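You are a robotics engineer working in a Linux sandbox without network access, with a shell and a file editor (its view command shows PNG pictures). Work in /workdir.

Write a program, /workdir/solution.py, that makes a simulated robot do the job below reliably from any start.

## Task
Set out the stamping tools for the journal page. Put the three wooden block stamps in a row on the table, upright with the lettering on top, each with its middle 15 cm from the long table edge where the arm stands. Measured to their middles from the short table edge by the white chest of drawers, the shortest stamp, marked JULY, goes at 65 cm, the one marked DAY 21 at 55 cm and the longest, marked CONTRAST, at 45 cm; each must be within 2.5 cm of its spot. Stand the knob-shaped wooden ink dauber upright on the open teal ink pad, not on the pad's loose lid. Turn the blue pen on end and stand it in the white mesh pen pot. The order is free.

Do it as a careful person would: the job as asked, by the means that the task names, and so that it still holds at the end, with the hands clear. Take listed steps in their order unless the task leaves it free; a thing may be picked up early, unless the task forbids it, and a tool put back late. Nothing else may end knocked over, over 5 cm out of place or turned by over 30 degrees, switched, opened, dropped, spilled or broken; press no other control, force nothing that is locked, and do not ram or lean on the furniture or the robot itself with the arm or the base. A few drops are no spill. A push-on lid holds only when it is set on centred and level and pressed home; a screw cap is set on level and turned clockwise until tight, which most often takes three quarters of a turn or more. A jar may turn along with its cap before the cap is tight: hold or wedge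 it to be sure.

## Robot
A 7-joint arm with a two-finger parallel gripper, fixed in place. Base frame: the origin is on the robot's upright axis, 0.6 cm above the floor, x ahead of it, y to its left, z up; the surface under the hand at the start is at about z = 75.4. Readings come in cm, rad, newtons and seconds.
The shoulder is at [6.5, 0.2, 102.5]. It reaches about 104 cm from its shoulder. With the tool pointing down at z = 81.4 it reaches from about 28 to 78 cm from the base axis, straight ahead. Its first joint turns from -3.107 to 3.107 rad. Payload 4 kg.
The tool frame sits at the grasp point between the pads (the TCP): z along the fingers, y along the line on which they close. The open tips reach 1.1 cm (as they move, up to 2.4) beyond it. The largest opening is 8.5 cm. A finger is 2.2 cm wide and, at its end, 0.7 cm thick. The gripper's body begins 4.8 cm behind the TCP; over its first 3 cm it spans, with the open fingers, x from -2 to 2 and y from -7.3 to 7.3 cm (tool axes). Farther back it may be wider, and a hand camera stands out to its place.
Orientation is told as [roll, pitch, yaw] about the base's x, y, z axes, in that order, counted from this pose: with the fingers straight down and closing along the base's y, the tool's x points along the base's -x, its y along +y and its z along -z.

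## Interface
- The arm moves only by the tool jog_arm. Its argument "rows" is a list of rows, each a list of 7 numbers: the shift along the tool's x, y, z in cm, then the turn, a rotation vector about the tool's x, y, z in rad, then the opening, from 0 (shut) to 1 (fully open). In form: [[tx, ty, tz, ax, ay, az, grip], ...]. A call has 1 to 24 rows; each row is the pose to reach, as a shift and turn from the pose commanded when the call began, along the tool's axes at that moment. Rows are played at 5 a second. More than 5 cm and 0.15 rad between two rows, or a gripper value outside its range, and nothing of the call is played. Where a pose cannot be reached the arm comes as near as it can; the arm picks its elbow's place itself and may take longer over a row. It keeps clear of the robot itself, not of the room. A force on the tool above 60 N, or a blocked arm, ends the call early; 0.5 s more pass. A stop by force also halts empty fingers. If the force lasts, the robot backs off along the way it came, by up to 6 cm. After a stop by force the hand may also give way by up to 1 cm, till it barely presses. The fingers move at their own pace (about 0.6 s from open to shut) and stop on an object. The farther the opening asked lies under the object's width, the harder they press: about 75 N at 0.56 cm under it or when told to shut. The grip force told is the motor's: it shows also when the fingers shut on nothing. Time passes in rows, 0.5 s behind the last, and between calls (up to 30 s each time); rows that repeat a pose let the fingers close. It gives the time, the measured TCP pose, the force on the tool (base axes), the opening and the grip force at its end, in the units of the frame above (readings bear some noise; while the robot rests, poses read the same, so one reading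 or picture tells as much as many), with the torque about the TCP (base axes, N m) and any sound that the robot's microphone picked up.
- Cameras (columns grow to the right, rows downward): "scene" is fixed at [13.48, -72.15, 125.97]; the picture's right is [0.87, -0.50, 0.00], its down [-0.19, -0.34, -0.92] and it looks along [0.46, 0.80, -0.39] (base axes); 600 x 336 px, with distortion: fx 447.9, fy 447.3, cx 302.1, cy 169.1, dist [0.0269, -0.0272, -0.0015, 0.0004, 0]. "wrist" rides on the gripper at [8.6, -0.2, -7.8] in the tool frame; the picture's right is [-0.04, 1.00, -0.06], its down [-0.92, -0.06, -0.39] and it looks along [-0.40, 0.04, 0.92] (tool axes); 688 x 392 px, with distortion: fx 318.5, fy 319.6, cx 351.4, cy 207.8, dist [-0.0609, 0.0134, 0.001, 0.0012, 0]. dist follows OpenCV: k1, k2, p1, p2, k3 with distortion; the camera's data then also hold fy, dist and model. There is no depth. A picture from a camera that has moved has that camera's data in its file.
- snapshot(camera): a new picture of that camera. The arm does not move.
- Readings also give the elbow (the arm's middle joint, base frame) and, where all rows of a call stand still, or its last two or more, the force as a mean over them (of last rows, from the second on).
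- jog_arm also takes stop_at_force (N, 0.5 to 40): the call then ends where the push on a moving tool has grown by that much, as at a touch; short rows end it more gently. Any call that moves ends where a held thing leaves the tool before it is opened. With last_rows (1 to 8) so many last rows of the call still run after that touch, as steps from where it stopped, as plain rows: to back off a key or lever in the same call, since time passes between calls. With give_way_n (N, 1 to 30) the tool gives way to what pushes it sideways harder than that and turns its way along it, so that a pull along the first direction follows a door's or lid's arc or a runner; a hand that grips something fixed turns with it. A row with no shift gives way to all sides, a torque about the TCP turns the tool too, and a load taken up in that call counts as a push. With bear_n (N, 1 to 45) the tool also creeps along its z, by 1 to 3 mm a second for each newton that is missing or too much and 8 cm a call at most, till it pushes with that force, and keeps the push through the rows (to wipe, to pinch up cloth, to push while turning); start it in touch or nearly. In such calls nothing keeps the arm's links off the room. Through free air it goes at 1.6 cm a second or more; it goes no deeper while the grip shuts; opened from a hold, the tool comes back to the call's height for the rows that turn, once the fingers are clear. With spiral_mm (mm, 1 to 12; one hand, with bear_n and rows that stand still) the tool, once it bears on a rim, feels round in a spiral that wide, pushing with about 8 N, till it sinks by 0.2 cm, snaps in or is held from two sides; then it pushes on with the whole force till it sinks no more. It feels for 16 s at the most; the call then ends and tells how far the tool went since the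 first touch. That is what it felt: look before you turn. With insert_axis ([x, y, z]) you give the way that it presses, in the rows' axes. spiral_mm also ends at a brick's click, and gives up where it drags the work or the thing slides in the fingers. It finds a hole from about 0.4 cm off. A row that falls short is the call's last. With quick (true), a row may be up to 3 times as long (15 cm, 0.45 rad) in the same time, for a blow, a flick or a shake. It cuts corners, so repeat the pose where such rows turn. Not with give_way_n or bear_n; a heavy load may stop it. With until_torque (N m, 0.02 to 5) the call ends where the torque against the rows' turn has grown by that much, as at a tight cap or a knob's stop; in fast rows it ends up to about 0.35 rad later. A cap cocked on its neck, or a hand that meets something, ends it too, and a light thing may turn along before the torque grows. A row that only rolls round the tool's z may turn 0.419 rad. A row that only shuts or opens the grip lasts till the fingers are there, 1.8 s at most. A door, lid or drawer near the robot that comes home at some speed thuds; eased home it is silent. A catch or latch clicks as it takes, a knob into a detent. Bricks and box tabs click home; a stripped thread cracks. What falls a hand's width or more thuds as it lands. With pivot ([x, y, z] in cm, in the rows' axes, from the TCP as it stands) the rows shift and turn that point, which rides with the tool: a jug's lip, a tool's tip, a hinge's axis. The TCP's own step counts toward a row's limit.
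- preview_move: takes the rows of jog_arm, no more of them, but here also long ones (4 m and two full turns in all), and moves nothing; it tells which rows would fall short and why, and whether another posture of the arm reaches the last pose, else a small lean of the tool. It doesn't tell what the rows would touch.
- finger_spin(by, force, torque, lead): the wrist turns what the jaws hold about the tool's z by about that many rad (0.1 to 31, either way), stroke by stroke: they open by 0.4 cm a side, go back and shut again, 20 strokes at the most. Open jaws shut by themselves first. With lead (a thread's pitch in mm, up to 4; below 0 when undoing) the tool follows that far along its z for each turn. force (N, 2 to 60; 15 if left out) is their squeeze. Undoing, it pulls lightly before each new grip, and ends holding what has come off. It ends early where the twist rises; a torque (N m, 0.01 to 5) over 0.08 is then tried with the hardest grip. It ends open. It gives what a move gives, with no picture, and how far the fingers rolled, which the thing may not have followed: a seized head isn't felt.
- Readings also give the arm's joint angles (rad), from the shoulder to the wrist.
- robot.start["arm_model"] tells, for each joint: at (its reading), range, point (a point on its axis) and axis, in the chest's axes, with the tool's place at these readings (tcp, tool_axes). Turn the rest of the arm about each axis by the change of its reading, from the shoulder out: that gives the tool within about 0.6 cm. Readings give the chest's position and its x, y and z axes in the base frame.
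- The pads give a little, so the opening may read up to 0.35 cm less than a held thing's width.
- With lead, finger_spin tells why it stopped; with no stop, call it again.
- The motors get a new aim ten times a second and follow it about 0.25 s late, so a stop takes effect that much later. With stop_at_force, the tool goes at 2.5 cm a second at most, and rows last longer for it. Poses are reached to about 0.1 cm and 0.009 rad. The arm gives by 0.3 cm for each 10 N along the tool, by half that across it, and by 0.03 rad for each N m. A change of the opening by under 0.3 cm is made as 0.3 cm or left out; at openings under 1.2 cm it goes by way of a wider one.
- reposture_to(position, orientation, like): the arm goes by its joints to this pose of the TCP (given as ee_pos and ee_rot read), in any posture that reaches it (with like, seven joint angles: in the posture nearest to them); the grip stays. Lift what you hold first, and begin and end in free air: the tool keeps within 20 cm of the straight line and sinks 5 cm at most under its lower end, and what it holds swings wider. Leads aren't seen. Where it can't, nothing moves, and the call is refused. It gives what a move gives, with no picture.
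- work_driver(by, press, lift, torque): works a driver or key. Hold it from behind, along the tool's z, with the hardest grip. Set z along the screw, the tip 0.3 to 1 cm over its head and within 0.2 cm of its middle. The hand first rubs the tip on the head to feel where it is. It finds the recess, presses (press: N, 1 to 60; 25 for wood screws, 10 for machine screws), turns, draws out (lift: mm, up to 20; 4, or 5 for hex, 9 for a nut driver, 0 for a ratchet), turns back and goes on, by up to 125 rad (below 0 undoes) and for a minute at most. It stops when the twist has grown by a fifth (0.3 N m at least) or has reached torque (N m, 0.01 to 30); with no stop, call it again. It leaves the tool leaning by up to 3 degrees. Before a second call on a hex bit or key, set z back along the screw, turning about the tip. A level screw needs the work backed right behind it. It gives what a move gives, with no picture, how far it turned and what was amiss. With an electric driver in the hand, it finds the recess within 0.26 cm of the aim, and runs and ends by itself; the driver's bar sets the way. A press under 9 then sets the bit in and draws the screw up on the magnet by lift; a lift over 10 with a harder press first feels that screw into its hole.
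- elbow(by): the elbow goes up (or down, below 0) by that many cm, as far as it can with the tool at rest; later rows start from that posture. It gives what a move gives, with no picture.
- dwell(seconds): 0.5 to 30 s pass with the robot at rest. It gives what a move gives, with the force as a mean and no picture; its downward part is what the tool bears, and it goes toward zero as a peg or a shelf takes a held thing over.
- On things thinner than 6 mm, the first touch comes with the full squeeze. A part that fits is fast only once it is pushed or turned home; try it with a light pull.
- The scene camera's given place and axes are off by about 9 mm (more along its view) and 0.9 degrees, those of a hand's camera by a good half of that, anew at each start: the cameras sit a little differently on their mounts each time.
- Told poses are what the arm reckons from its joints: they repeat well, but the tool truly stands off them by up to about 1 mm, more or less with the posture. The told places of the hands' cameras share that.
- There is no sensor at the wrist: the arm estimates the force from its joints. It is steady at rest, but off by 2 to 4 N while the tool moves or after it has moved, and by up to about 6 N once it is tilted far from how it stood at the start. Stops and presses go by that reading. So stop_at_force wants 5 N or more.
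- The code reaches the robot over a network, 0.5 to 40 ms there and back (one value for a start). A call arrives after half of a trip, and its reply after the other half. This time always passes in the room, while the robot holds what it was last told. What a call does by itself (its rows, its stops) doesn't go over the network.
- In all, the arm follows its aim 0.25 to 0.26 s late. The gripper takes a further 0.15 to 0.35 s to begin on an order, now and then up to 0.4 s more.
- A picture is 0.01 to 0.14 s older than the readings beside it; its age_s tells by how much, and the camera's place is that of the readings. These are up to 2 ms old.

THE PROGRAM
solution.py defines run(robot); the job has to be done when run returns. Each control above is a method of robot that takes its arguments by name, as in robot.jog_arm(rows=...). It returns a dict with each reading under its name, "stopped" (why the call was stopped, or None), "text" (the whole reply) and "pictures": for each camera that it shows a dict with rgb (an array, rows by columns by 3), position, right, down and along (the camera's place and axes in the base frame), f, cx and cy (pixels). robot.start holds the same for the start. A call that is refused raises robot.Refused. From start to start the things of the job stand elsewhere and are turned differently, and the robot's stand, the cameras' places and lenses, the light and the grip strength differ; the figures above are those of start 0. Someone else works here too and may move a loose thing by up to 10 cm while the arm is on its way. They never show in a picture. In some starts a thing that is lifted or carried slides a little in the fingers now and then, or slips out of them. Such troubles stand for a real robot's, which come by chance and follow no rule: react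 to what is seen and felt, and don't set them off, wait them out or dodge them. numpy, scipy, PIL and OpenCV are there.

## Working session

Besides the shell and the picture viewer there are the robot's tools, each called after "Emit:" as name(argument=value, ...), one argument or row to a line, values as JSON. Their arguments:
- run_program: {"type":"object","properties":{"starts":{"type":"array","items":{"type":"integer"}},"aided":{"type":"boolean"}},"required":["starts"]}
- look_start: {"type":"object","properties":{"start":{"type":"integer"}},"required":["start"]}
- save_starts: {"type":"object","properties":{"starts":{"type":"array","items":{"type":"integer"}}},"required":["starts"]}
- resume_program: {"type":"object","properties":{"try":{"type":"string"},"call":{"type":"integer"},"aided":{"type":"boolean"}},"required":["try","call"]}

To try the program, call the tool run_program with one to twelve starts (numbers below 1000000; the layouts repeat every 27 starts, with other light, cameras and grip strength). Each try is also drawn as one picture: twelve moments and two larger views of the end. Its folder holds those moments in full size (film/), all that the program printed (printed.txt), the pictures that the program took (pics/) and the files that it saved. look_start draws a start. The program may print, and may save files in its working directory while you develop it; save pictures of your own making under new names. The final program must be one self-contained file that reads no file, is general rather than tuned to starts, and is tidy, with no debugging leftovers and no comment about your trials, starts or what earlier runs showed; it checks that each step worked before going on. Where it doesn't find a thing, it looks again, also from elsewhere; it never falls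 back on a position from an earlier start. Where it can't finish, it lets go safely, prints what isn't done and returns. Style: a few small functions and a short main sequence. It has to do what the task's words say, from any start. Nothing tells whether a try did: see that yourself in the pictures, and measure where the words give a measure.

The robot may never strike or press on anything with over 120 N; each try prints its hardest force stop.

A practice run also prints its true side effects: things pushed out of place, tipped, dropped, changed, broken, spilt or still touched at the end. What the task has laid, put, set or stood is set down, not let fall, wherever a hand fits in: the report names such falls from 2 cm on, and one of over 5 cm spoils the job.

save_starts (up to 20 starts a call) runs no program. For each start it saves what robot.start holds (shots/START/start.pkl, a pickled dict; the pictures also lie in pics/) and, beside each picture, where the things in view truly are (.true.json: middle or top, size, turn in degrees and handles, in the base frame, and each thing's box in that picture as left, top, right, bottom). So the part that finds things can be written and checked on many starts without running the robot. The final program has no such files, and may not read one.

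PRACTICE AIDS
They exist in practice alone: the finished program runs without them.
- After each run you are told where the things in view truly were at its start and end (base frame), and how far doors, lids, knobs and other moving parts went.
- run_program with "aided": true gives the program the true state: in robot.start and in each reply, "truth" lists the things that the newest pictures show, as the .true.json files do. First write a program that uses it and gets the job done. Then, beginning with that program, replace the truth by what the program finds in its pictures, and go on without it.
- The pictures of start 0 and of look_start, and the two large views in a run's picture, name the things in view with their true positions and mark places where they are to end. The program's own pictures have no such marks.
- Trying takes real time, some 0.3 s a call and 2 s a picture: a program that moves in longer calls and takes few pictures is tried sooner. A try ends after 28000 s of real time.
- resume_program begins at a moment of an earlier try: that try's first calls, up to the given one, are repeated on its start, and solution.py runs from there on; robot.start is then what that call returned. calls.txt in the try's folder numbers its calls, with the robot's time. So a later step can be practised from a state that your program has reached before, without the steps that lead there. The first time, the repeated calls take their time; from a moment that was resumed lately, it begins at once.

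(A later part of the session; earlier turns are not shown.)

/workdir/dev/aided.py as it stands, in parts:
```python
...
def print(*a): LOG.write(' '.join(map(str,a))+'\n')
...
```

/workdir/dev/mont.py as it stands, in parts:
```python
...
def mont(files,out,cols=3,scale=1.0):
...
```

Emit:
run_program(
  starts=[1,2,3,4,5,6,7,8,9,10,11,12],
  aided=true,
)

```text
start 1: the program crashed; ended at 7 s after 3 calls; force stops 0; side effects: none; picture: runs/006_start1/film.png
truly, at the start (base frame, cm): rubber stamp middle [69.9, -1.5, 76.5], turned -34.0 degrees; craft table front strip top [27.8, 52.6, 75.3], turned -84.0 degrees; rubber stamp middle [69.1, 21.5, 76.5], turned -79.0 degrees; rubber stamp middle [70.5, 12.1, 76.5], turned -91.0 degrees; ink dauber middle [58.2, 39.6, 78.9], turned 107.0 degrees; teal ink pad middle [80.1, 32.0, 76.3], turned -179.0 degrees; fineliner pen middle [55.1, 18.3, 75.7], turned 99.0 degrees; pen pot middle [35.8, -10.7, 80.2], turned -106.0 degrees
truly, at the end (base frame, cm): rubber stamp middle [69.9, -1.5, 76.5], turned -34.0 degrees; rubber stamp middle [69.1, 21.5, 76.5], turned -79.0 degrees; rubber stamp middle [70.5, 12.1, 76.5], turned -91.0 degrees; ink dauber middle [58.2, 39.6, 78.9], turned 107.0 degrees; teal ink pad middle [80.1, 32.0, 76.3], turned -179.0 degrees; fineliner pen middle [55.1, 18.3, 75.7], turned 99.0 degrees; pen pot middle [35.8, -10.7, 80.2], turned -106.0 degrees; chipboard tag middle [50.8, 10.4, 75.3], turned -63.0 degrees; chipboard tag middle [60.8, 2.6, 75.3], turned -53.0 degrees; sheet music scrap middle [58.1, -13.7, 75.3], its own corners [[51.6, -9.6, 75.3], [52.5, -19.1, 75.3], [64.5, -17.8, 75.3], [63.6, -8.4, 75.3]], 100% lying open; fineliner pen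 middle [54.3, 21.8, 75.7], turned 94.0 degrees; pen cap middle [60.4, 19.1, 75.7], turned 99.0 degrees; pen cap middle [59.6, 22.3, 75.7], turned 94.0 degrees; blotted tag middle [65.2, -22.9, 75.3], turned -78.0 degrees
Traceback (most recent call last):
  File "solution.py", line 71, in run
    try: job(a)
         ~~~^^^
  File "solution.py", line 75, in job
    T=a.get('craft table front strip')[0]; z=T['top'][2]; th=np.radians(T['yaw']+90)
      ~~~~~~~~~~~~~~~~~~~~~~~~~~~~~~~~^^^
IndexError: list index out of range

start 2: the program ran to its end; ended at 133 s after 115 calls; force stops 0; side effects: none; picture: runs/006_start2/film.png
truly, at the start (base frame, cm): rubber stamp middle [67.9, -40.1, 76.3], turned -47.0 degrees; craft table front strip top [38.3, 21.7, 75.0], turned -97.0 degrees; rubber stamp middle [72.0, -17.4, 76.3], turned -92.0 degrees; rubber stamp middle [71.4, -26.9, 76.3], turned -104.0 degrees; ink dauber middle [71.4, -0.9, 78.6], turned 126.0 degrees; teal ink pad middle [85.0, -9.6, 76.1], turned 169.0 degrees; fineliner pen middle [57.7, -17.7, 75.5], turned 86.0 degrees; pen pot middle [28.9, -55.0, 79.9], turned 120.0 degrees; fineliner pen middle [57.6, -14.0, 75.5], turned 81.0 degrees; chipboard tag middle [51.7, -35.5, 75.1], turned -148.0 degrees; chipboard tag middle [60.9, -27.6, 75.1], turned -73.0 degrees; pen cap middle [63.0, -17.9, 75.5], turned 86.0 degrees; pen cap middle [62.9, -14.7, 75.5], turned 81.0 degrees; sheet music scrap middle [53.7, -49.5, 75.1], its own corners [[48.3, -44.1, 75.1], [47.1, -53.5, 75.1], [59.1, -54.8, 75.1], [60.2, -45.5, 75.1]], 100% lying open
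truly, at the end (base frame, cm): rubber stamp middle [46.6, -10.7, 76.3], turned 32.0 degrees; craft table front strip top [38.3, 21.7, 75.0], turned -97.0 degrees; rubber stamp middle [36.8, -8.4, 76.3], turned -97.0 degrees; rubber stamp middle [35.7, -18.3, 76.3], turned -97.0 degrees; ink dauber middle [84.9, -9.7, 80.1], turned 120.0 degrees; teal ink pad middle [84.9, -9.6, 76.1], turned 169.0 degrees; fineliner pen middle [28.8, -54.8, 82.5], turned 134.0 degrees; pen pot middle [28.9, -55.0, 79.9], turned 120.0 degrees; pen cap middle [28.8, -54.8, 77.2], turned 134.0 degrees; blotted tag middle [51.3, -59.2, 75.1], turned -93.0 degrees; sheet music scrap middle [53.7, -49.5, 75.1], its own corners [[48.3, -44.1, 75.1], [47.1, -53.5, 75.1], [59.1, -54.8, 75.1], [60.2, -45.5, 75.1]], 100% lying open; chipboard tag middle [51.7, -35.5, 75.1], turned -148.0 degrees
truly, parts that move: white paint lid turns from 0 (shut) to 150 (open) degrees: -0 at the start, -0 to -0 on the way, -0 at the end; orange paint lid turns from 0 (shut) to 150 (open) degrees: -0 at the start, -0 to -0 on the way, -0 at the end; blue paint lid turns from 0 (shut) to 150 (open) degrees: 125 at the start, 125 to 125 on the way, 125 at the end; heat tool switch turns from -12 (shut) to 12 (open) degrees: -12 at the start, -12 to -12 on the way, -12 at the end; pale blue paint lid turns from 0 (shut) to 150 (open) degrees: -0 at the start, -0 to -0 on the way, -0 at the end

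start 3: the program ran to its end; ended at 126 s after 115 calls; force stops 0; side effects: none; picture: runs/006_start3/film.png
truly, at the start (base frame, cm): rubber stamp middle [71.1, -23.4, 77.6], turned -39.0 degrees; craft table front strip top [33.9, 34.1, 76.3], turned -89.0 degrees; rubber stamp middle [72.3, -0.4, 77.6], turned -84.0 degrees; rubber stamp middle [73.0, -9.9, 77.6], turned -96.0 degrees; ink dauber middle [69.6, 8.7, 79.9], turned 120.0 degrees; teal ink pad middle [84.2, 9.0, 77.3], turned 176.0 degrees; fineliner pen middle [58.1, -2.5, 76.8], turned 94.0 degrees; pen pot middle [44.8, -39.9, 81.2], turned 48.0 degrees; fineliner pen middle [57.6, 1.2, 76.8], turned 89.0 degrees; white paint lid middle [54.5, 33.5, 78.3], turned to -0.0 degrees (shut 0.0, open 150.0); pen cap middle [62.9, 1.1, 76.8], turned 89.0 degrees; orange paint lid middle [54.4, 36.4, 78.3], turned to -0.0 degrees (shut 0.0, open 150.0); pen cap middle [63.5, -2.0, 76.8], turned 94.0 degrees; blue paint lid middle [56.5, 39.5, 79.1], turned to 125.0 degrees (shut 0.0, open 150.0); chipboard tag middle [55.1, -12.4, 76.4], turned -95.0 degrees
truly, at the end (base frame, cm): rubber stamp middle [36.5, 14.1, 77.6], turned -89.0 degrees; craft table front strip top [33.9, 34.1, 76.3], turned -89.0 degrees; rubber stamp middle [36.6, 4.2, 77.6], turned -89.0 degrees; rubber stamp middle [36.8, -5.9, 77.6], turned -89.0 degrees; ink dauber middle [84.1, 9.1, 81.4], turned 119.0 degrees; teal ink pad middle [84.2, 9.0, 77.3], turned 176.0 degrees; fineliner pen middle [44.7, -40.0, 83.8], turned 142.0 degrees; pen pot middle [44.8, -39.9, 81.2], turned 48.0 degrees; pen cap middle [44.6, -39.9, 78.5], turned 142.0 degrees; sheet music scrap middle [58.3, -34.6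, 76.3], its own corners [[52.2, -29.9, 76.3], [52.2, -39.4, 76.3], [64.3, -39.2, 76.3], [64.2, -29.8, 76.3]], 100% lying open; blotted tag middle [59.0, -44.6, 76.4], turned -83.0 degrees; chipboard tag middle [55.4, -19.4, 76.4], turned -81.0 degrees; chipboard tag middle [55.1, -12.4, 76.4], turned -95.0 degrees
truly, parts that move: white paint lid turns from 0 (shut) to 150 (open) degrees: -0 at the start, -0 to -0 on the way, -0 at the end; orange paint lid turns from 0 (shut) to 150 (open) degrees: -0 at the start, -0 to -0 on the way, -0 at the end; blue paint lid turns from 0 (shut) to 150 (open) degrees: 125 at the start, 125 to 125 on the way, 125 at the end; heat tool switch turns from -12 (shut) to 12 (open) degrees: -12 at the start, -12 to -12 on the way, -12 at the end

start 4: the program ran to its end; ended at 131 s after 115 calls; force stops 0; side effects: none; picture: runs/006_start4/film.png
truly, at the start (base frame, cm): rubber stamp middle [73.1, -22.1, 78.0], turned -35.0 degrees; craft table front strip top [32.0, 32.8, 76.8], turned -85.0 degrees; rubber stamp middle [72.7, 1.0, 78.0], turned -80.0 degrees; rubber stamp middle [74.0, -8.4, 78.0], turned -92.0 degrees; ink dauber middle [52.6, 17.5, 80.3], turned -179.0 degrees; teal ink pad middle [83.9, 11.2, 77.8], turned -180.0 degrees; fineliner pen middle [58.7, -2.0, 77.2], turned 98.0 degrees; pen pot middle [43.8, -44.6, 81.6], turned 118.0 degrees; chipboard tag middle [55.7, -11.5, 76.8], turned -79.0 degrees; fineliner pen middle [57.9, 1.6, 77.2], turned 93.0 degrees; chipboard tag middle [55.9, -22.5, 76.8], turned -87.0 degrees; pen cap middle [64.0, -1.2, 77.2], turned 98.0 degrees; pen cap middle [63.2, 1.9, 77.2], turned 93.0 degrees
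truly, at the end (base frame, cm): rubber stamp middle [36.0, 13.0, 78.0], turned -85.0 degrees; craft table front strip top [32.0, 32.8, 76.8], turned -85.0 degrees; rubber stamp middle [36.8, 3.3, 78.0], turned -84.0 degrees; rubber stamp middle [37.7, -6.8, 78.0], turned -85.0 degrees; ink dauber middle [83.8, 11.2, 81.8], turned 169.0 degrees; teal ink pad middle [83.8, 11.3, 77.8], turned -180.0 degrees; fineliner pen middle [44.9, -42.7, 84.0], turned 171.0 degrees; pen pot middle [43.8, -44.6, 81.6], turned 118.0 degrees; pen cap middle [44.1, -44.3, 79.0], turned 171.0 degrees; blotted tag middle [59.0, -45.3, 76.8], turned -87.0 degrees; sheet music scrap middle [61.1, -34.1, 76.8], its own corners [[54.7, -29.8, 76.8], [55.4, -39.3, 76.8], [67.4, -38.2, 76.8], [66.6, -28.9, 76.8]], 100% lying open; chipboard tag middle [55.9, -22.5, 76.8], turned -87.0 degrees; chipboard tag middle [55.7, -11.5, 76.8], turned -79.0 degrees
truly, parts that move: white paint lid turns from 0 (shut) to 150 (open) degrees: -0 at the start, -0 to -0 on the way, -0 at the end; heat tool switch turns from -12 (shut) to 12 (open) degrees: -12 at the start, -12 to -12 on the way, -12 at the end; orange paint lid turns from 0 (shut) to 150 (open) degrees: -0 at the start, -0 to -0 on the way, -0 at the end; blue paint lid turns from 0 (shut) to 150 (open) degrees: 125 at the start, 125 to 125 on the way, 125 at the end; pale blue paint lid turns from 0 (shut) to 150 (open) degrees: -0 at the start, -0 to -0 on the way, -0 at the end

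start 5: the program ran to its end; ended at 134 s after 115 calls; force stops 0; side effects: none; picture: runs/006_start5/film.png
truly, at the start (base frame, cm): rubber stamp middle [66.0, -33.8, 77.7], turned -45.0 degrees; craft table front strip top [34.9, 27.3, 76.5], turned -95.0 degrees; rubber stamp middle [69.5, -11.0, 77.7], turned -90.0 degrees; rubber stamp middle [69.2, -20.5, 77.7], turned -102.0 degrees; ink dauber middle [50.1, 12.5, 80.1], turned 6.0 degrees; teal ink pad middle [82.3, -2.8, 77.5], turned 170.0 degrees; fineliner pen middle [55.2, -11.6, 76.9], turned 88.0 degrees; pen pot middle [35.7, -35.6, 81.4], turned -97.0 degrees; fineliner pen middle [55.0, -7.9, 76.9], turned 83.0 degrees
truly, at the end (base frame, cm): rubber stamp middle [35.3, 7.3, 77.7], turned -95.0 degrees; craft table front strip top [34.9, 27.3, 76.5], turned -95.0 degrees; rubber stamp middle [34.5, -2.8, 77.7], turned -95.0 degrees; rubber stamp middle [33.7, -12.8, 77.7], turned -95.0 degrees; ink dauber middle [82.3, -2.8, 81.5], turned -12.0 degrees; teal ink pad middle [82.3, -2.8, 77.5], turned 170.0 degrees; fineliner pen middle [35.8, -35.5, 84.0], turned 137.0 degrees; pen pot middle [35.7, -35.6, 81.4], turned -97.0 degrees; pen cap middle [35.7, -35.5, 78.6], turned 137.0 degrees; chipboard tag middle [52.2, -26.8, 76.6], turned -98.0 degrees; sheet music scrap middle [52.0, -43.5, 76.5], its own corners [[46.5, -38.3, 76.5], [45.5, -47.7, 76.5], [57.6, -48.7, 76.5], [58.4, -39.3, 76.5]], 100% lying open; chipboard tag middle [54.1, -20.6, 76.6], turned -101.0 degrees; blotted tag middle [54.1, -52.7, 76.6], turned -89.0 degrees; fineliner pen middle [55.0, -7.9, 76.9], turned 83.0 degrees; pen cap middle [60.3, -8.5, 76.9], turned 83.0 degrees
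truly, parts that move: white paint lid turns from 0 (shut) to 150 (open) degrees: -0 at the start, -0 to -0 on the way, -0 at the end; orange paint lid turns from 0 (shut) to 150 (open) degrees: -0 at the start, -0 to -0 on the way, -0 at the end; heat tool switch turns from -12 (shut) to 12 (open) degrees: -12 at the start, -12 to -12 on the way, -12 at the end; blue paint lid turns from 0 (shut) to 150 (open) degrees: 125 at the start, 125 to 125 on the way, 125 at the end; mint paint lid turns from 0 (shut) to 150 (open) degrees: -0 at the start, -0 to -0 on the way, -0 at the end; pale blue paint lid turns from 0 (shut) to 150 (open) degrees: -0 at the start, -0 to -0 on the way, -0 at the end

start 6: the program ran to its end; ended at 131 s after 115 calls; force stops 0; side effects: none; picture: runs/006_start6/film.png
truly, at the start (base frame, cm): rubber stamp middle [71.9, -20.4, 77.1], turned -34.0 degrees; craft table front strip top [29.6, 33.5, 75.9], turned -84.0 degrees; rubber stamp middle [71.0, 2.7, 77.1], turned -79.0 degrees; rubber stamp middle [72.5, -6.7, 77.1], turned -91.0 degrees; ink dauber middle [63.8, 19.4, 79.5], turned 49.0 degrees; teal ink pad middle [81.9, 13.1, 76.9], turned -179.0 degrees; fineliner pen middle [57.0, -0.7, 76.3], turned 99.0 degrees; pen pot middle [30.8, -27.4, 80.8], turned -130.0 degrees; fineliner pen middle [56.2, 2.9, 76.3], turned 94.0 degrees; white paint lid middle [50.2, 34.8, 77.9], turned to -0.0 degrees (shut 0.0, open 150.0); orange paint lid middle [49.8, 37.7, 77.9], turned to -0.0 degrees (shut 0.0, open 150.0); pen cap middle [61.5, 3.4, 76.3], turned 94.0 degrees; pen cap middle [62.3, 0.2, 76.3], turned 99.0 degrees; blue paint lid middle [51.6, 41.0, 78.7], turned to 125.0 degrees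 (shut 0.0, open 150.0)
truly, at the end (base frame, cm): rubber stamp middle [36.6, 8.3, 77.1], turned -41.0 degrees; craft table front strip top [29.6, 33.5, 75.9], turned -84.0 degrees; rubber stamp middle [34.9, 3.9, 77.1], turned -84.0 degrees; rubber stamp middle [36.1, -6.0, 77.1], turned -84.0 degrees; ink dauber middle [81.9, 13.4, 80.9], turned 41.0 degrees; teal ink pad middle [82.0, 13.1, 76.9], turned -179.0 degrees; fineliner pen middle [30.7, -27.4, 83.4], turned 111.0 degrees; pen pot middle [30.8, -27.4, 80.8], turned -130.0 degrees; pen cap middle [30.7, -27.3, 78.0], turned 111.0 degrees; chipboard tag middle [54.9, -19.1, 76.0], turned -73.0 degrees; sheet music scrap middle [60.1, -32.7, 75.9], its own corners [[53.6, -28.6, 75.9], [54.5, -38.0, 75.9], [66.6, -36.7, 75.9], [65.6, -27.3, 75.9]], 100% lying open; chipboard tag middle [60.8, -10.3, 76.0], turned -72.0 degrees; fineliner pen middle [56.2, 2.9, 76.3], turned 94.0 degrees
truly, parts that move: white paint lid turns from 0 (shut) to 150 (open) degrees: -0 at the start, -0 to -0 on the way, -0 at the end; orange paint lid turns from 0 (shut) to 150 (open) degrees: -0 at the start, -0 to -0 on the way, -0 at the end; blue paint lid turns from 0 (shut) to 150 (open) degrees: 125 at the start, 125 to 125 on the way, 125 at the end; heat tool switch turns from -12 (shut) to 12 (open) degrees: -12 at the start, -12 to -12 on the way, -12 at the end; pale blue paint lid turns from 0 (shut) to 150 (open) degrees: -0 at the start, -0 to -0 on the way, -0 at the end

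start 7: the program ran to its end; ended at 133 s after 116 calls; force stops 0; side effects: none; picture: runs/006_start7/film.png
truly, at the start (base frame, cm): rubber stamp middle [78.5, -22.6, 77.7], turned -33.0 degrees; craft table front strip top [35.6, 30.8, 76.4], turned -83.0 degrees; rubber stamp middle [77.4, 0.4, 77.7], turned -78.0 degrees; rubber stamp middle [79.0, -9.0, 77.7], turned -90.0 degrees; ink dauber middle [64.8, 9.9, 80.0], turned -126.0 degrees; teal ink pad middle [88.2, 11.0, 77.4], turned -178.0 degrees; fineliner pen middle [63.4, -3.1, 76.9], turned 100.0 degrees; pen pot middle [34.6, -34.0, 81.3], turned -98.0 degrees; chipboard tag middle [64.6, -25.5, 76.5], turned -81.0 degrees; chipboard tag middle [64.1, -13.4, 76.5], turned -77.0 degrees
truly, at the end (base frame, cm): rubber stamp middle [78.6, -22.3, 77.7], turned -20.0 degrees; craft table front strip top [35.6, 30.8, 76.4], turned -83.0 degrees; rubber stamp middle [41.4, 1.3, 77.7], turned -83.0 degrees; rubber stamp middle [42.6, -8.7, 77.7], turned -83.0 degrees; ink dauber middle [88.3, 10.9, 81.5], turned -128.0 degrees; teal ink pad middle [88.2, 11.0, 77.4], turned -178.0 degrees; fineliner pen middle [34.5, -34.1, 83.9], turned 129.0 degrees; pen pot middle [34.6, -34.0, 81.3], turned -98.0 degrees; pen cap middle [34.5, -34.0, 78.5], turned 129.0 degrees; chipboard tag middle [64.6, -25.5, 76.5], turned -81.0 degrees; sheet music scrap middle [66.9, -35.0, 76.4], its own corners [[60.4, -31.0, 76.4], [61.3, -40.4, 76.4], [73.4, -38.9, 76.4], [72.3, -29.6, 76.4]], 100% lying open; blotted tag middle [64.8, -44.9, 76.5], turned -85.0 degrees; chipboard tag middle [64.1, -13.4, 76.5], turned -77.0 degrees
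truly, parts that move: white paint lid turns from 0 (shut) to 150 (open) degrees: -0 at the start, -0 to -0 on the way, -0 at the end; orange paint lid turns from 0 (shut) to 150 (open) degrees: -0 at the start, -0 to -0 on the way, -0 at the end; pale blue paint lid turns from 0 (shut) to 150 (open) degrees: -0 at the start, -0 to -0 on the way, -0 at the end

start 8: the program crashed; ended at 8 s after 3 calls; force stops 0; side effects: none; picture: runs/006_start8/film.png
truly, at the start (base frame, cm): rubber stamp middle [68.1, -36.7, 77.8], turned -45.0 degrees; craft table front strip top [36.3, 24.0, 76.6], turned -95.0 degrees; rubber stamp middle [71.4, -13.9, 77.8], turned -90.0 degrees; rubber stamp middle [71.2, -23.4, 77.8], turned -102.0 degrees; ink dauber middle [59.9, 0.8, 80.2], turned 92.0 degrees; teal ink pad middle [84.1, -5.5, 77.6], turned 171.0 degrees; fineliner pen middle [57.1, -14.6, 77.1], turned 88.0 degrees; pen pot middle [34.7, -42.7, 81.5], turned -143.0 degrees; fineliner pen middle [56.9, -10.9, 77.1], turned 83.0 degrees; chipboard tag middle [58.8, -23.1, 76.7], turned -96.0 degrees; pen cap middle [62.4, -14.7, 77.1], turned 88.0 degrees; pen cap middle [62.2, -11.4, 77.1], turned 83.0 degrees; chipboard tag middle [54.7, -36.6, 76.7], turned -98.0 degrees
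truly, at the end (base frame, cm): rubber stamp middle [68.1, -36.7, 77.8], turned -45.0 degrees; rubber stamp middle [71.4, -13.9, 77.8], turned -90.0 degrees; rubber stamp middle [71.2, -23.4, 77.8], turned -102.0 degrees; ink dauber middle [59.9, 0.8, 80.2], turned 92.0 degrees; teal ink pad middle [84.1, -5.5, 77.6], turned 171.0 degrees; fineliner pen middle [57.1, -14.6, 77.1], turned 88.0 degrees; pen pot middle [34.7, -42.7, 81.5], turned -143.0 degrees; fineliner pen middle [56.9, -10.9, 77.1], turned 83.0 degrees; pen cap middle [62.2, -11.4, 77.1], turned 83.0 degrees; pen cap middle [62.4, -14.7, 77.1], turned 88.0 degrees; white paint lid middle [56.8, 21.5, 78.6], turned to -0.0 degrees (shut 0.0, open 150.0); orange paint lid middle [57.0, 24.5, 78.6], turned to -0.0 degrees (shut 0.0, open 150.0); chipboard tag middle [58.8, -23.1, 76.7], turned -96.0 degrees; blue paint lid middle [59.3, 27.3, 79.4], turned to 125.0 degrees (shut 0.0, open 150.0); doodle page middle [70.7, 18.2, 79.0], its own corners [[60.4, 25.9, 79.0], [59.4, 11.6, 79.0], [81.1, 10.0, 79.0], [82.0, 25.1, 79.0]], 100% lying open; junk journal middle [71.2, 18.8, 78.1], turned -95.0 degrees
truly, parts that move: white paint lid turns from 0 (shut) to 150 (open) degrees: -0 at the start, -0 to -0 on the way, -0 at the end; orange paint lid turns from 0 (shut) to 150 (open) degrees: -0 at the start, -0 to -0 on the way, -0 at the end; blue paint lid turns from 0 (shut) to 150 (open) degrees: 125 at the start, 125 to 125 on the way, 125 at the end
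Traceback (most recent call last):
  File "solution.py", line 71, in run
    try: job(a)
         ~~~^^^
  File "solution.py", line 75, in job
    T=a.get('craft table front strip')[0]; z=T['top'][2]; th=np.radians(T['yaw']+90)
      ~~~~~~~~~~~~~~~~~~~~~~~~~~~~~~~~^^^
IndexError: list index out of range

start 9: the program ran to its end; ended at 126 s after 115 calls; force stops 0; side effects: stamp july tipped; picture: runs/006_start9/film.png
truly, at the start (base frame, cm): rubber stamp middle [72.8, -22.9, 77.6], turned -38.0 degrees; craft table front strip top [33.8, 33.5, 76.3], turned -88.0 degrees; rubber stamp middle [73.3, 0.1, 77.6], turned -83.0 degrees; rubber stamp middle [74.2, -9.3, 77.6], turned -95.0 degrees; ink dauber middle [64.4, 9.9, 79.9], turned -135.0 degrees; teal ink pad middle [84.8, 9.9, 77.3], turned 178.0 degrees; fineliner pen middle [59.1, -2.3, 76.8], turned 95.0 degrees; pen pot middle [41.8, -40.7, 81.2], turned -54.0 degrees; fineliner pen middle [58.5, 1.3, 76.8], turned 90.0 degrees; white paint lid middle [54.5, 33.5, 78.3], turned to -0.0 degrees (shut 0.0, open 150.0); orange paint lid middle [54.3, 36.4, 78.3], turned to -0.0 degrees (shut 0.0, open 150.0); pen cap middle [63.8, 1.4, 76.8], turned 90.0 degrees; pen cap middle [64.4, -1.7, 76.8], turned 95.0 degrees; blue paint lid middle [56.2, 39.6, 79.1], turned to 125.0 degrees (shut 0.0, open 150.0); bright paint strip middle [54.1, 40.9, 77.4], turned -88.0 degrees; mint paint lid middle [53.9, 42.4, 78.3], turned to -0.0 degrees (shut 0.0, open 150.0)
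truly, at the end (base frame, cm): rubber stamp middle [77.0, -24.4, 78.3], turned -25.0 degrees; craft table front strip top [33.8, 33.5, 76.3], turned -88.0 degrees; rubber stamp middle [37.0, 3.6, 77.6], turned -87.0 degrees; rubber stamp middle [37.4, -6.4, 77.6], turned -88.0 degrees; ink dauber middle [84.8, 9.9, 81.4], turned -137.0 degrees; teal ink pad middle [84.8, 9.9, 77.3], turned 178.0 degrees; fineliner pen middle [41.8, -40.7, 83.8], turned 139.0 degrees; pen pot middle [41.8, -40.7, 81.2], turned -54.0 degrees; pen cap middle [41.7, -40.6, 78.5], turned 139.0 degrees; sheet music scrap middle [60.2, -34.4, 76.3], its own corners [[54.0, -30.0, 76.3], [54.3, -39.5, 76.3], [66.4, -38.8, 76.3], [66.0, -29.4, 76.3]], 100% lying open; blotted tag middle [60.0, -43.9, 76.4], turned -84.0 degrees; chipboard tag middle [56.3, -18.9, 76.4], turned -108.0 degrees; chipboard tag middle [64.0, -11.1, 76.4], turned -104.0 degrees
truly, parts that move: white paint lid turns from 0 (shut) to 150 (open) degrees: -0 at the start, -0 to -0 on the way, -0 at the end; orange paint lid turns from 0 (shut) to 150 (open) degrees: -0 at the start, -0 to -0 on the way, -0 at the end; blue paint lid turns from 0 (shut) to 150 (open) degrees: 125 at the start, 125 to 125 on the way, 125 at the end; mint paint lid turns from 0 (shut) to 150 (open) degrees: -0 at the start, -0 to -0 on the way, -0 at the end; heat tool switch turns from -12 (shut) to 12 (open) degrees: -12 at the start, -12 to -12 on the way, -12 at the end

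start 10: the program ran to its end; ended at 135 s after 115 calls; force stops 0; side effects: none; picture: runs/006_start10/film.png
truly, at the start (base frame, cm): rubber stamp middle [71.9, -28.0, 78.2], turned -40.0 degrees; craft table front strip top [35.8, 30.2, 76.9], turned -90.0 degrees; rubber stamp middle [73.6, -5.0, 78.2], turned -85.0 degrees; rubber stamp middle [74.0, -14.5, 78.2], turned -97.0 degrees; ink dauber middle [78.3, 6.5, 80.5], turned 9.0 degrees; teal ink pad middle [85.6, 4.2, 77.9], turned 175.0 degrees; fineliner pen middle [59.3, -6.8, 77.4], turned 93.0 degrees; pen pot middle [33.6, -23.1, 81.8], turned -37.0 degrees
truly, at the end (base frame, cm): rubber stamp middle [38.0, 10.0, 78.2], turned -90.0 degrees; rubber stamp middle [38.0, 0.2, 78.2], turned -90.0 degrees; rubber stamp middle [64.7, -12.8, 78.2], turned -102.0 degrees; ink dauber middle [85.4, 4.2, 82.0], turned 7.0 degrees; teal ink pad middle [85.6, 4.2, 77.9], turned 175.0 degrees; fineliner pen middle [33.6, -23.0, 84.4], turned 147.0 degrees; pen pot middle [33.6, -23.1, 81.8], turned -37.0 degrees; pen cap middle [33.5, -22.9, 79.1], turned 147.0 degrees; chipboard tag middle [55.8, -16.7, 77.0], turned -102.0 degrees; chipboard tag middle [60.6, -27.1, 77.0], turned -49.0 degrees; fineliner pen middle [58.9, -3.2, 77.4], turned 88.0 degrees; sheet music scrap middle [58.8, -38.9, 76.9], its own corners [[52.9, -34.1, 76.9], [52.7, -43.6, 76.9], [64.8, -43.6, 76.9], [64.9, -34.2, 76.9]], 100% lying open; pen cap middle [64.2, -3.3, 77.4], turned 88.0 degrees
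truly, parts that move: white paint lid turns from 0 (shut) to 150 (open) degrees: -0 at the start, -0 to -0 on the way, -0 at the end; orange paint lid turns from 0 (shut) to 150 (open) degrees: -0 at the start, -0 to -0 on the way, -0 at the end; heat tool switch turns from -12 (shut) to 12 (open) degrees: -12 at the start, -12 to -12 on the way, -12 at the end; pale blue paint lid turns from 0 (shut) to 150 (open) degrees: -0 at the start, -0 to -0 on the way, -0 at the end; coral paint lid turns from 0 (shut) to 150 (open) degrees: -0 at the start, -0 to -0 on the way, -0 at the end

start 11: the program ran to its end; ended at 127 s after 115 calls; force stops 0; side effects: none; picture: runs/006_start11/film.png
truly, at the start (base frame, cm): rubber stamp middle [70.4, -28.2, 76.4], turned -41.0 degrees; craft table front strip top [35.2, 30.7, 75.2], turned -91.0 degrees; rubber stamp middle [72.4, -5.2, 76.4], turned -86.0 degrees; rubber stamp middle [72.7, -14.7, 76.4], turned -98.0 degrees; ink dauber middle [55.5, 15.3, 78.8], turned 144.0 degrees; teal ink pad middle [84.6, 3.8, 76.2], turned 174.0 degrees; fineliner pen middle [58.1, -6.8, 75.6], turned 92.0 degrees; pen pot middle [27.4, -35.4, 80.1], turned 116.0 degrees; chipboard tag middle [52.5, -28.0, 75.3], turned -127.0 degrees; sheet music scrap middle [57.1, -38.9, 75.2], its own corners [[51.2, -34.0, 75.2], [50.9, -43.5, 75.2], [63.0, -43.7, 75.2], [63.2, -34.3, 75.2]], 100% lying open; blotted tag middle [57.8, -48.3, 75.3], turned -81.0 degrees
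truly, at the end (base frame, cm): rubber stamp middle [37.1, 10.6, 76.4], turned -91.0 degrees; craft table front strip top [35.2, 30.7, 75.2], turned -91.0 degrees; rubber stamp middle [36.9, 0.6, 76.4], turned -91.0 degrees; rubber stamp middle [36.8, -9.3, 76.4], turned -91.0 degrees; ink dauber middle [84.6, 3.7, 80.2], turned 130.0 degrees; teal ink pad middle [84.6, 3.8, 76.2], turned 174.0 degrees; fineliner pen middle [27.5, -35.3, 82.7], turned 142.0 degrees; pen pot middle [27.4, -35.4, 80.1], turned 116.0 degrees; pen cap middle [27.5, -35.3, 77.3], turned 142.0 degrees; chipboard tag middle [52.5, -28.0, 75.3], turned -127.0 degrees; sheet music scrap middle [57.1, -38.9, 75.2], its own corners [[51.2, -34.0, 75.2], [50.9, -43.5, 75.2], [63.0, -43.7, 75.2], [63.2, -34.3, 75.2]], 100% lying open; blotted tag middle [57.8, -48.3, 75.3], turned -81.0 degrees; chipboard tag middle [60.5, -16.3, 75.3], turned -109.0 degrees
truly, parts that move: white paint lid turns from 0 (shut) to 150 (open) degrees: -0 at the start, -0 to -0 on the way, -0 at the end; orange paint lid turns from 0 (shut) to 150 (open) degrees: -0 at the start, -0 to -0 on the way, -0 at the end; heat tool switch turns from -12 (shut) to 12 (open) degrees: -12 at the start, -12 to -12 on the way, -12 at the end; blue paint lid turns from 0 (shut) to 150 (open) degrees: 125 at the start, 125 to 125 on the way, 125 at the end

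start 12: the program ran to its end; ended at 132 s after 115 calls; force stops 0; side effects: none; picture: runs/006_start12/film.png
truly, at the start (base frame, cm): rubber stamp middle [68.9, -16.5, 77.0], turned -39.0 degrees; craft table front strip top [31.3, 40.7, 75.7], turned -89.0 degrees; rubber stamp middle [70.0, 6.5, 77.0], turned -84.0 degrees; rubber stamp middle [70.7, -3.0, 77.0], turned -96.0 degrees; ink dauber middle [63.4, 25.3, 79.3], turned 126.0 degrees; teal ink pad middle [81.8, 16.0, 76.8], turned 177.0 degrees; fineliner pen middle [55.8, 4.3, 76.2], turned 94.0 degrees; pen pot middle [35.2, -19.7, 80.6], turned 104.0 degrees; chipboard tag middle [52.7, -14.7, 75.8], turned -92.0 degrees; sheet music scrap middle [56.2, -27.8, 75.8], its own corners [[50.1, -23.2, 75.8], [50.1, -32.7, 75.8], [62.2, -32.3, 75.8], [62.1, -22.9, 75.8]], 100% lying open; blotted tag middle [55.1, -38.2, 75.8], turned -81.0 degrees; chipboard tag middle [60.0, -6.0, 75.8], turned -104.0 degrees
truly, at the end (base frame, cm): rubber stamp middle [33.9, 20.7, 77.0], turned -89.0 degrees; craft table front strip top [31.3, 40.7, 75.7], turned -89.0 degrees; rubber stamp middle [34.1, 10.8, 77.0], turned -89.0 degrees; rubber stamp middle [34.2, 0.7, 77.0], turned -89.0 degrees; ink dauber middle [81.9, 16.1, 80.8], turned 113.0 degrees; teal ink pad middle [81.8, 16.0, 76.8], turned 177.0 degrees; fineliner pen middle [35.0, -19.7, 83.2], turned 153.0 degrees; pen pot middle [35.2, -19.7, 80.6], turned 104.0 degrees; pen cap middle [34.9, -19.6, 77.9], turned 153.0 degrees; chipboard tag middle [52.7, -14.7, 75.8], turned -92.0 degrees; sheet music scrap middle [56.2, -27.8, 75.8], its own corners [[50.1, -23.2, 75.8], [50.1, -32.7, 75.8], [62.2, -32.3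, 75.8], [62.1, -22.9, 75.8]], 100% lying open; chipboard tag middle [60.0, -6.0, 75.8], turned -104.0 degrees; blotted tag middle [55.1, -38.2, 75.8], turned -81.0 degrees; fineliner pen middle [55.2, 8.0, 76.2], turned 89.0 degrees; pen cap middle [60.6, 8.0, 76.2], turned 89.0 degrees
truly, parts that move: heat tool switch turns from -12 (shut) to 12 (open) degrees: -12 at the start, -12 to -12 on the way, -12 at the end; white paint lid turns from 0 (shut) to 150 (open) degrees: -0 at the start, -0 to -0 on the way, -0 at the end; orange paint lid turns from 0 (shut) to 150 (open) degrees: -0 at the start, -0 to -0 on the way, -0 at the end
```

```bash
cd /workdir; for s in 2 6 7 9; do echo == $s; grep -A13 "^STAMP 4.0" runs/006_start$s/notes.txt | cut -c1-190; done; echo == 10;  grep -A11 "^STAMP 5.8" runs/006_start10/notes.txt | cut -c1-190
```

```text
== 2
STAMP 4.0 5.462880558742251 0.2 7.731808586334879 2.4
t61.9 p[67.69, -39.99, 83.99] f[-2.2, 1.4, 0.3] o6.98 ff0.0 
t63.3 p[67.62, -39.81, 77.89] f[-0.7, 0.3, 0.9] o6.98 ff0.1 
t65.3 p[67.6, -39.8, 77.97] f[-1.1, -0.1, 0.4] o2.41 ff23.5 
t66.4 p[67.68, -39.94, 82.96] f[-1.6, 0.7, -1.6] o2.41 ff23.7 
       ('rubber stamp', 4.0, 67.9, -40.2, 81.3, -47.0, 0) rel [0.  0.  1.7]
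t69.9 p[43.73, -6.46, 82.94] f[-1.2, 0.9, -0.8] o1.69 ff0.1 ['stopped in row 16: the held thing left the tool; the commanded pose is now the measured one']
       ('rubber stamp', 4.0, 46.6, -10.7, 76.3, 32.0, 0) rel [-3.3  4.6  6.2]
t71.7 p[37.83, 1.76, 78.8] f[0.7, 0.8, -0.8] o1.69 ff0.0 
t73.6 p[37.91, 1.83, 77.64] f[-0.8, -0.4, 3.7] o1.73 ff0.1 
t75.4 p[37.91, 1.83, 77.64] f[0.3, -0.6, -1.6] o4.39 ff0.0 
t76.5 p[37.74, 1.85, 85.44] f[-0.4, -1.0, -1.5] o4.39 ff0.1 
t77.2 p[37.84, 1.83, 89.05] f[0.5, -1.2, 0.3] o4.39 ff0.1 
t79.7 p[62.53, -4.61, 96.89] f[-1.4, 0.5, -1.4] o4.39 ff0.1 
== 6
STAMP 4.0 0.9773843811168245 0.0 0.10471975511965978 4.0
t59.4 p[71.9, -20.34, 84.54] f[-0.7, 2.1, -1.1] o7.07 ff0.2 
t60.8 p[71.93, -20.5, 78.51] f[-0.8, 0.8, -1.5] o7.07 ff0.0 
t62.6 p[71.92, -20.43, 78.55] f[-0.1, 1.5, -1.6] o4.0 ff44.0 
t63.8 p[71.88, -20.37, 83.54] f[-0.1, 0.6, -3.7] o4.0 ff44.3 
       ('rubber stamp', 4.0, 71.9, -20.3, 82.1, -34.0, 1) rel [ 0.1 -0.   1.4]
t67.4 p[33.85, 13.7, 83.53] f[-1.1, 0.6, -0.4] o3.28 ff0.0 ['stopped in row 13: the held thing left the tool; the commanded pose is now the measured one']
       ('rubber stamp', 4.0, 36.1, 9.1, 77.1, -47.0, 0) rel [1.8 4.8 6.4]
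t68.8 p[33.9, 13.85, 79.33] f[-1.0, 2.8, -0.8] o3.28 ff0.1 
t70.7 p[33.85, 13.87, 78.23] f[-1.2, 3.0, -0.3] o3.28 ff0.0 
t72.2 p[33.85, 13.87, 78.11] f[-1.0, 3.1, -0.4] o5.97 ff0.1 
       ('rubber stamp', 4.0, 36.6, 8.3, 77.1, -41.0, 0) rel [2.1 5.8 1. ]
t73.2 p[33.87, 13.84, 86.23] f[-2.1, 1.0, -3.0] o5.97 ff0.0 
t74.0 p[33.84, 13.84, 89.83] f[-0.3, 1.3, -1.2] o5.97 ff0.1 
== 7
STAMP 4.0 5.707226654021458 0.2 4.834562028024293 2.4
t58.9 p[78.24, -22.38, 85.24] f[-0.4, 0.6, -1.2] o7.04 ff0.2 
t60.2 p[78.28, -22.49, 79.51] f[-0.6, 0.3, 0.4] o7.04 ff0.1 
t62.2 p[78.27, -22.5, 79.52] f[-0.8, 0.4, 0.0] o2.39 ff55.4 
       ('rubber stamp', 4.0, 78.5, -22.7, 77.7, -33.0, 0) rel [-0.1  0.   1.8]
t63.3 p[78.2, -22.41, 84.38] f[-0.1, 0.2, 0.4] o2.12 ff2.1 
       ('rubber stamp', 4.0, 78.5, -22.7, 79.1, -33.0, 2) rel [-0.6  0.   5.3]
t63.8 p[77.8, -21.83, 84.42] f[0.0, -0.3, -0.1] o1.68 ff0.0 ['stopped in row 1: the held thing left the tool; the commanded pose is now the measured one']
       ('rubber stamp', 4.0, 78.6, -22.3, 77.7, -20.0, 0) rel [-0.4 -0.1  6.8]
t69.1 p[42.81, 8.85, 80.51] f[0.5, -1.6, 0.4] o1.68 ff0.0 
t70.0 p[40.0, 11.36, 80.2] f[0.2, -0.3, 0.1] o1.68 ff0.4 
t71.9 p[40.07, 11.39, 79.03] f[0.0, -0.4, 4.6] o1.68 ff0.1 
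t73.4 p[40.03, 11.38, 78.92] f[0.0, -0.2, 0.8] o4.37 ff0.0 
t74.3 p[39.91, 11.41, 86.95] f[0.5, 0.4, -1.4] o4.37 ff0.5 
== 9
STAMP 4.0 0.9075712110370513 0.1 0.03490658503988659 4.0
t58.2 p[72.63, -22.98, 84.96] f[-0.1, 0.2, 1.1] o7.0 ff0.1 
       ('rubber stamp', 4.0, 78.0, -25.3, 77.6, -37.0, 0) rel [0.7 5.7 7.4]
t59.6 p[72.98, -23.28, 80.02] f[0.6, -0.9, 9.0] o7.12 ff2.2 
       ('rubber stamp', 4.0, 77.7, -25.2, 78.0, -37.0, 13) rel [1.2 4.9 2.2]
t60.9 p[72.74, -23.04, 79.21] f[1.7, -0.8, 1.3] o3.44 ff0.1 
       ('rubber stamp', 4.0, 77.0, -24.4, 78.3, -20.0, 90) rel [1.5 4.2 1.1]
t62.0 p[72.73, -22.99, 84.12] f[2.2, -1.2, -0.5] o3.44 ff0.0 
       ('rubber stamp', 4.0, 77.0, -24.4, 78.3, -25.0, 90) rel [0.9 4.2 5.9]
t65.4 p[36.44, 13.33, 84.15] f[2.2, -1.4, 0.3] o3.44 ff0.0 
t66.6 p[36.66, 13.48, 79.88] f[1.8, -0.1, 1.4] o3.44 ff0.0 
t68.8 p[36.61, 13.46, 78.73] f[0.2, -0.2, 1.7] o3.44 ff0.0 ["stopped in row 7: the force on the tool changed by as much as was asked; the commanded pose now lies on the row's line, as far al
t70.1 p[36.61, 13.46, 78.73] f[0.4, -0.2, 1.1] o6.04 ff0.0 
t71.1 p[36.59, 13.48, 86.78] f[0.6, 0.1, 0.6] o6.04 ff0.1 
== 10
STAMP 5.8 -0.12217304763960302 0.0 0.0 5.8
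t18.0 p[73.89, -14.57, 85.4] f[-0.7, -0.8, 1.4] o8.53 ff0.1 
t19.3 p[74.1, -14.43, 79.43] f[-0.1, -0.7, 2.0] o8.53 ff0.1 
       ('rubber stamp', 5.8, 64.7, -12.8, 78.2, -102.0, 0) rel [-9.5 -0.5  1.3]
t20.9 p[74.09, -14.43, 79.43] f[0.6, -0.6, 0.5] o5.24 ff0.1 
t22.0 p[73.91, -14.52, 84.37] f[0.1, -0.2, 0.6] o5.19 ff0.0 
t24.9 p[38.05, -9.68, 84.58] f[-0.9, -1.9, 1.6] o5.24 ff0.1 
t26.0 p[38.04, -9.76, 80.21] f[0.2, 0.2, 1.6] o5.19 ff0.0 
t27.9 p[38.01, -9.83, 78.98] f[0.0, -0.2, 3.1] o5.24 ff0.2 
t29.3 p[38.0, -9.84, 78.95] f[-0.9, -1.2, 1.2] o7.84 ff0.0 
t30.4 p[37.97, -9.79, 86.93] f[1.2, -1.5, -0.3] o7.84 ff0.0 
t31.1 p[37.93, -9.81, 90.87] f[-0.8, -1.3, 0.7] o7.84 ff0.1 
```

```bash
cd /workdir; cat > dev/slides.py <<'E'
import re,sys,glob,numpy as np
for f in sys.argv[1:]:
    held=False; rel0=None; out=[]
    for ln in open(f):
        m=re.match(r't([\d.]+) .* o([\d.]+) ff([\d.]+)',ln)
        if m:
            t=float(m[1]); h=float(m[3])>8
            if not h: rel0=None
            held=h; continue
        m=re.search(r"\('(.*?)', ([\d.]+),.* (\d+)\) rel \[(.*)\]",ln)
        if m and held:
            rel=np.array(m[4].split(),float)
            if np.linalg.norm(rel)>7: continue
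            if rel0 is None: rel0=(m[1],rel)
            elif rel0[0]==m[1] and np.linalg.norm(rel-rel0[1])>0.25: out.append((t,m[1],np.round(rel-rel0[1],1).tolist(),m[3])); rel0=(m[1],rel)
    print(f,out)
E
python3 dev/slides.py runs/006_*/notes.txt
python3 - <<'E'
import pickle,cv2,sys
sys.path.insert(0,'dev'); from mont import mont
L=pickle.load(open('runs/006_start4/log.pkl','rb'))
print([(i,r['tag']) for i,r in enumerate(L)][-16:])
ims=[list(r['pictures'].values())[0]['rgb'][...,::-1] for r in L if r['tag'] in('pre','held','in','done')]
mont([ims[i] for i in (0,1,9,10,11,12,13,14,16)],'dev/m.png',3,0.8)
E
```

```text
runs/006_start1/notes.txt []
runs/006_start10/notes.txt []
runs/006_start11/notes.txt [(66.4, 'rubber stamp', [0.0, 0.0, 0.4], '1')]
runs/006_start12/notes.txt []
runs/006_start2/notes.txt []
runs/006_start3/notes.txt []
runs/006_start4/notes.txt []
runs/006_start5/notes.txt []
runs/006_start6/notes.txt []
runs/006_start7/notes.txt []
runs/006_start8/notes.txt []
runs/006_start9/notes.txt []
[(17, 'ink dauber'), (18, 'ink dauber'), (19, 'pre'), (20, 'held'), (21, 'held'), (22, 'done'), (23, 'fineliner pen'), (24, 'pre'), (25, 'held'), (26, 'held'), (27, 'pen pot'), (28, 'held'), (29, 'held'), (30, 'in'), (31, 'in'), (32, 'done')]
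```

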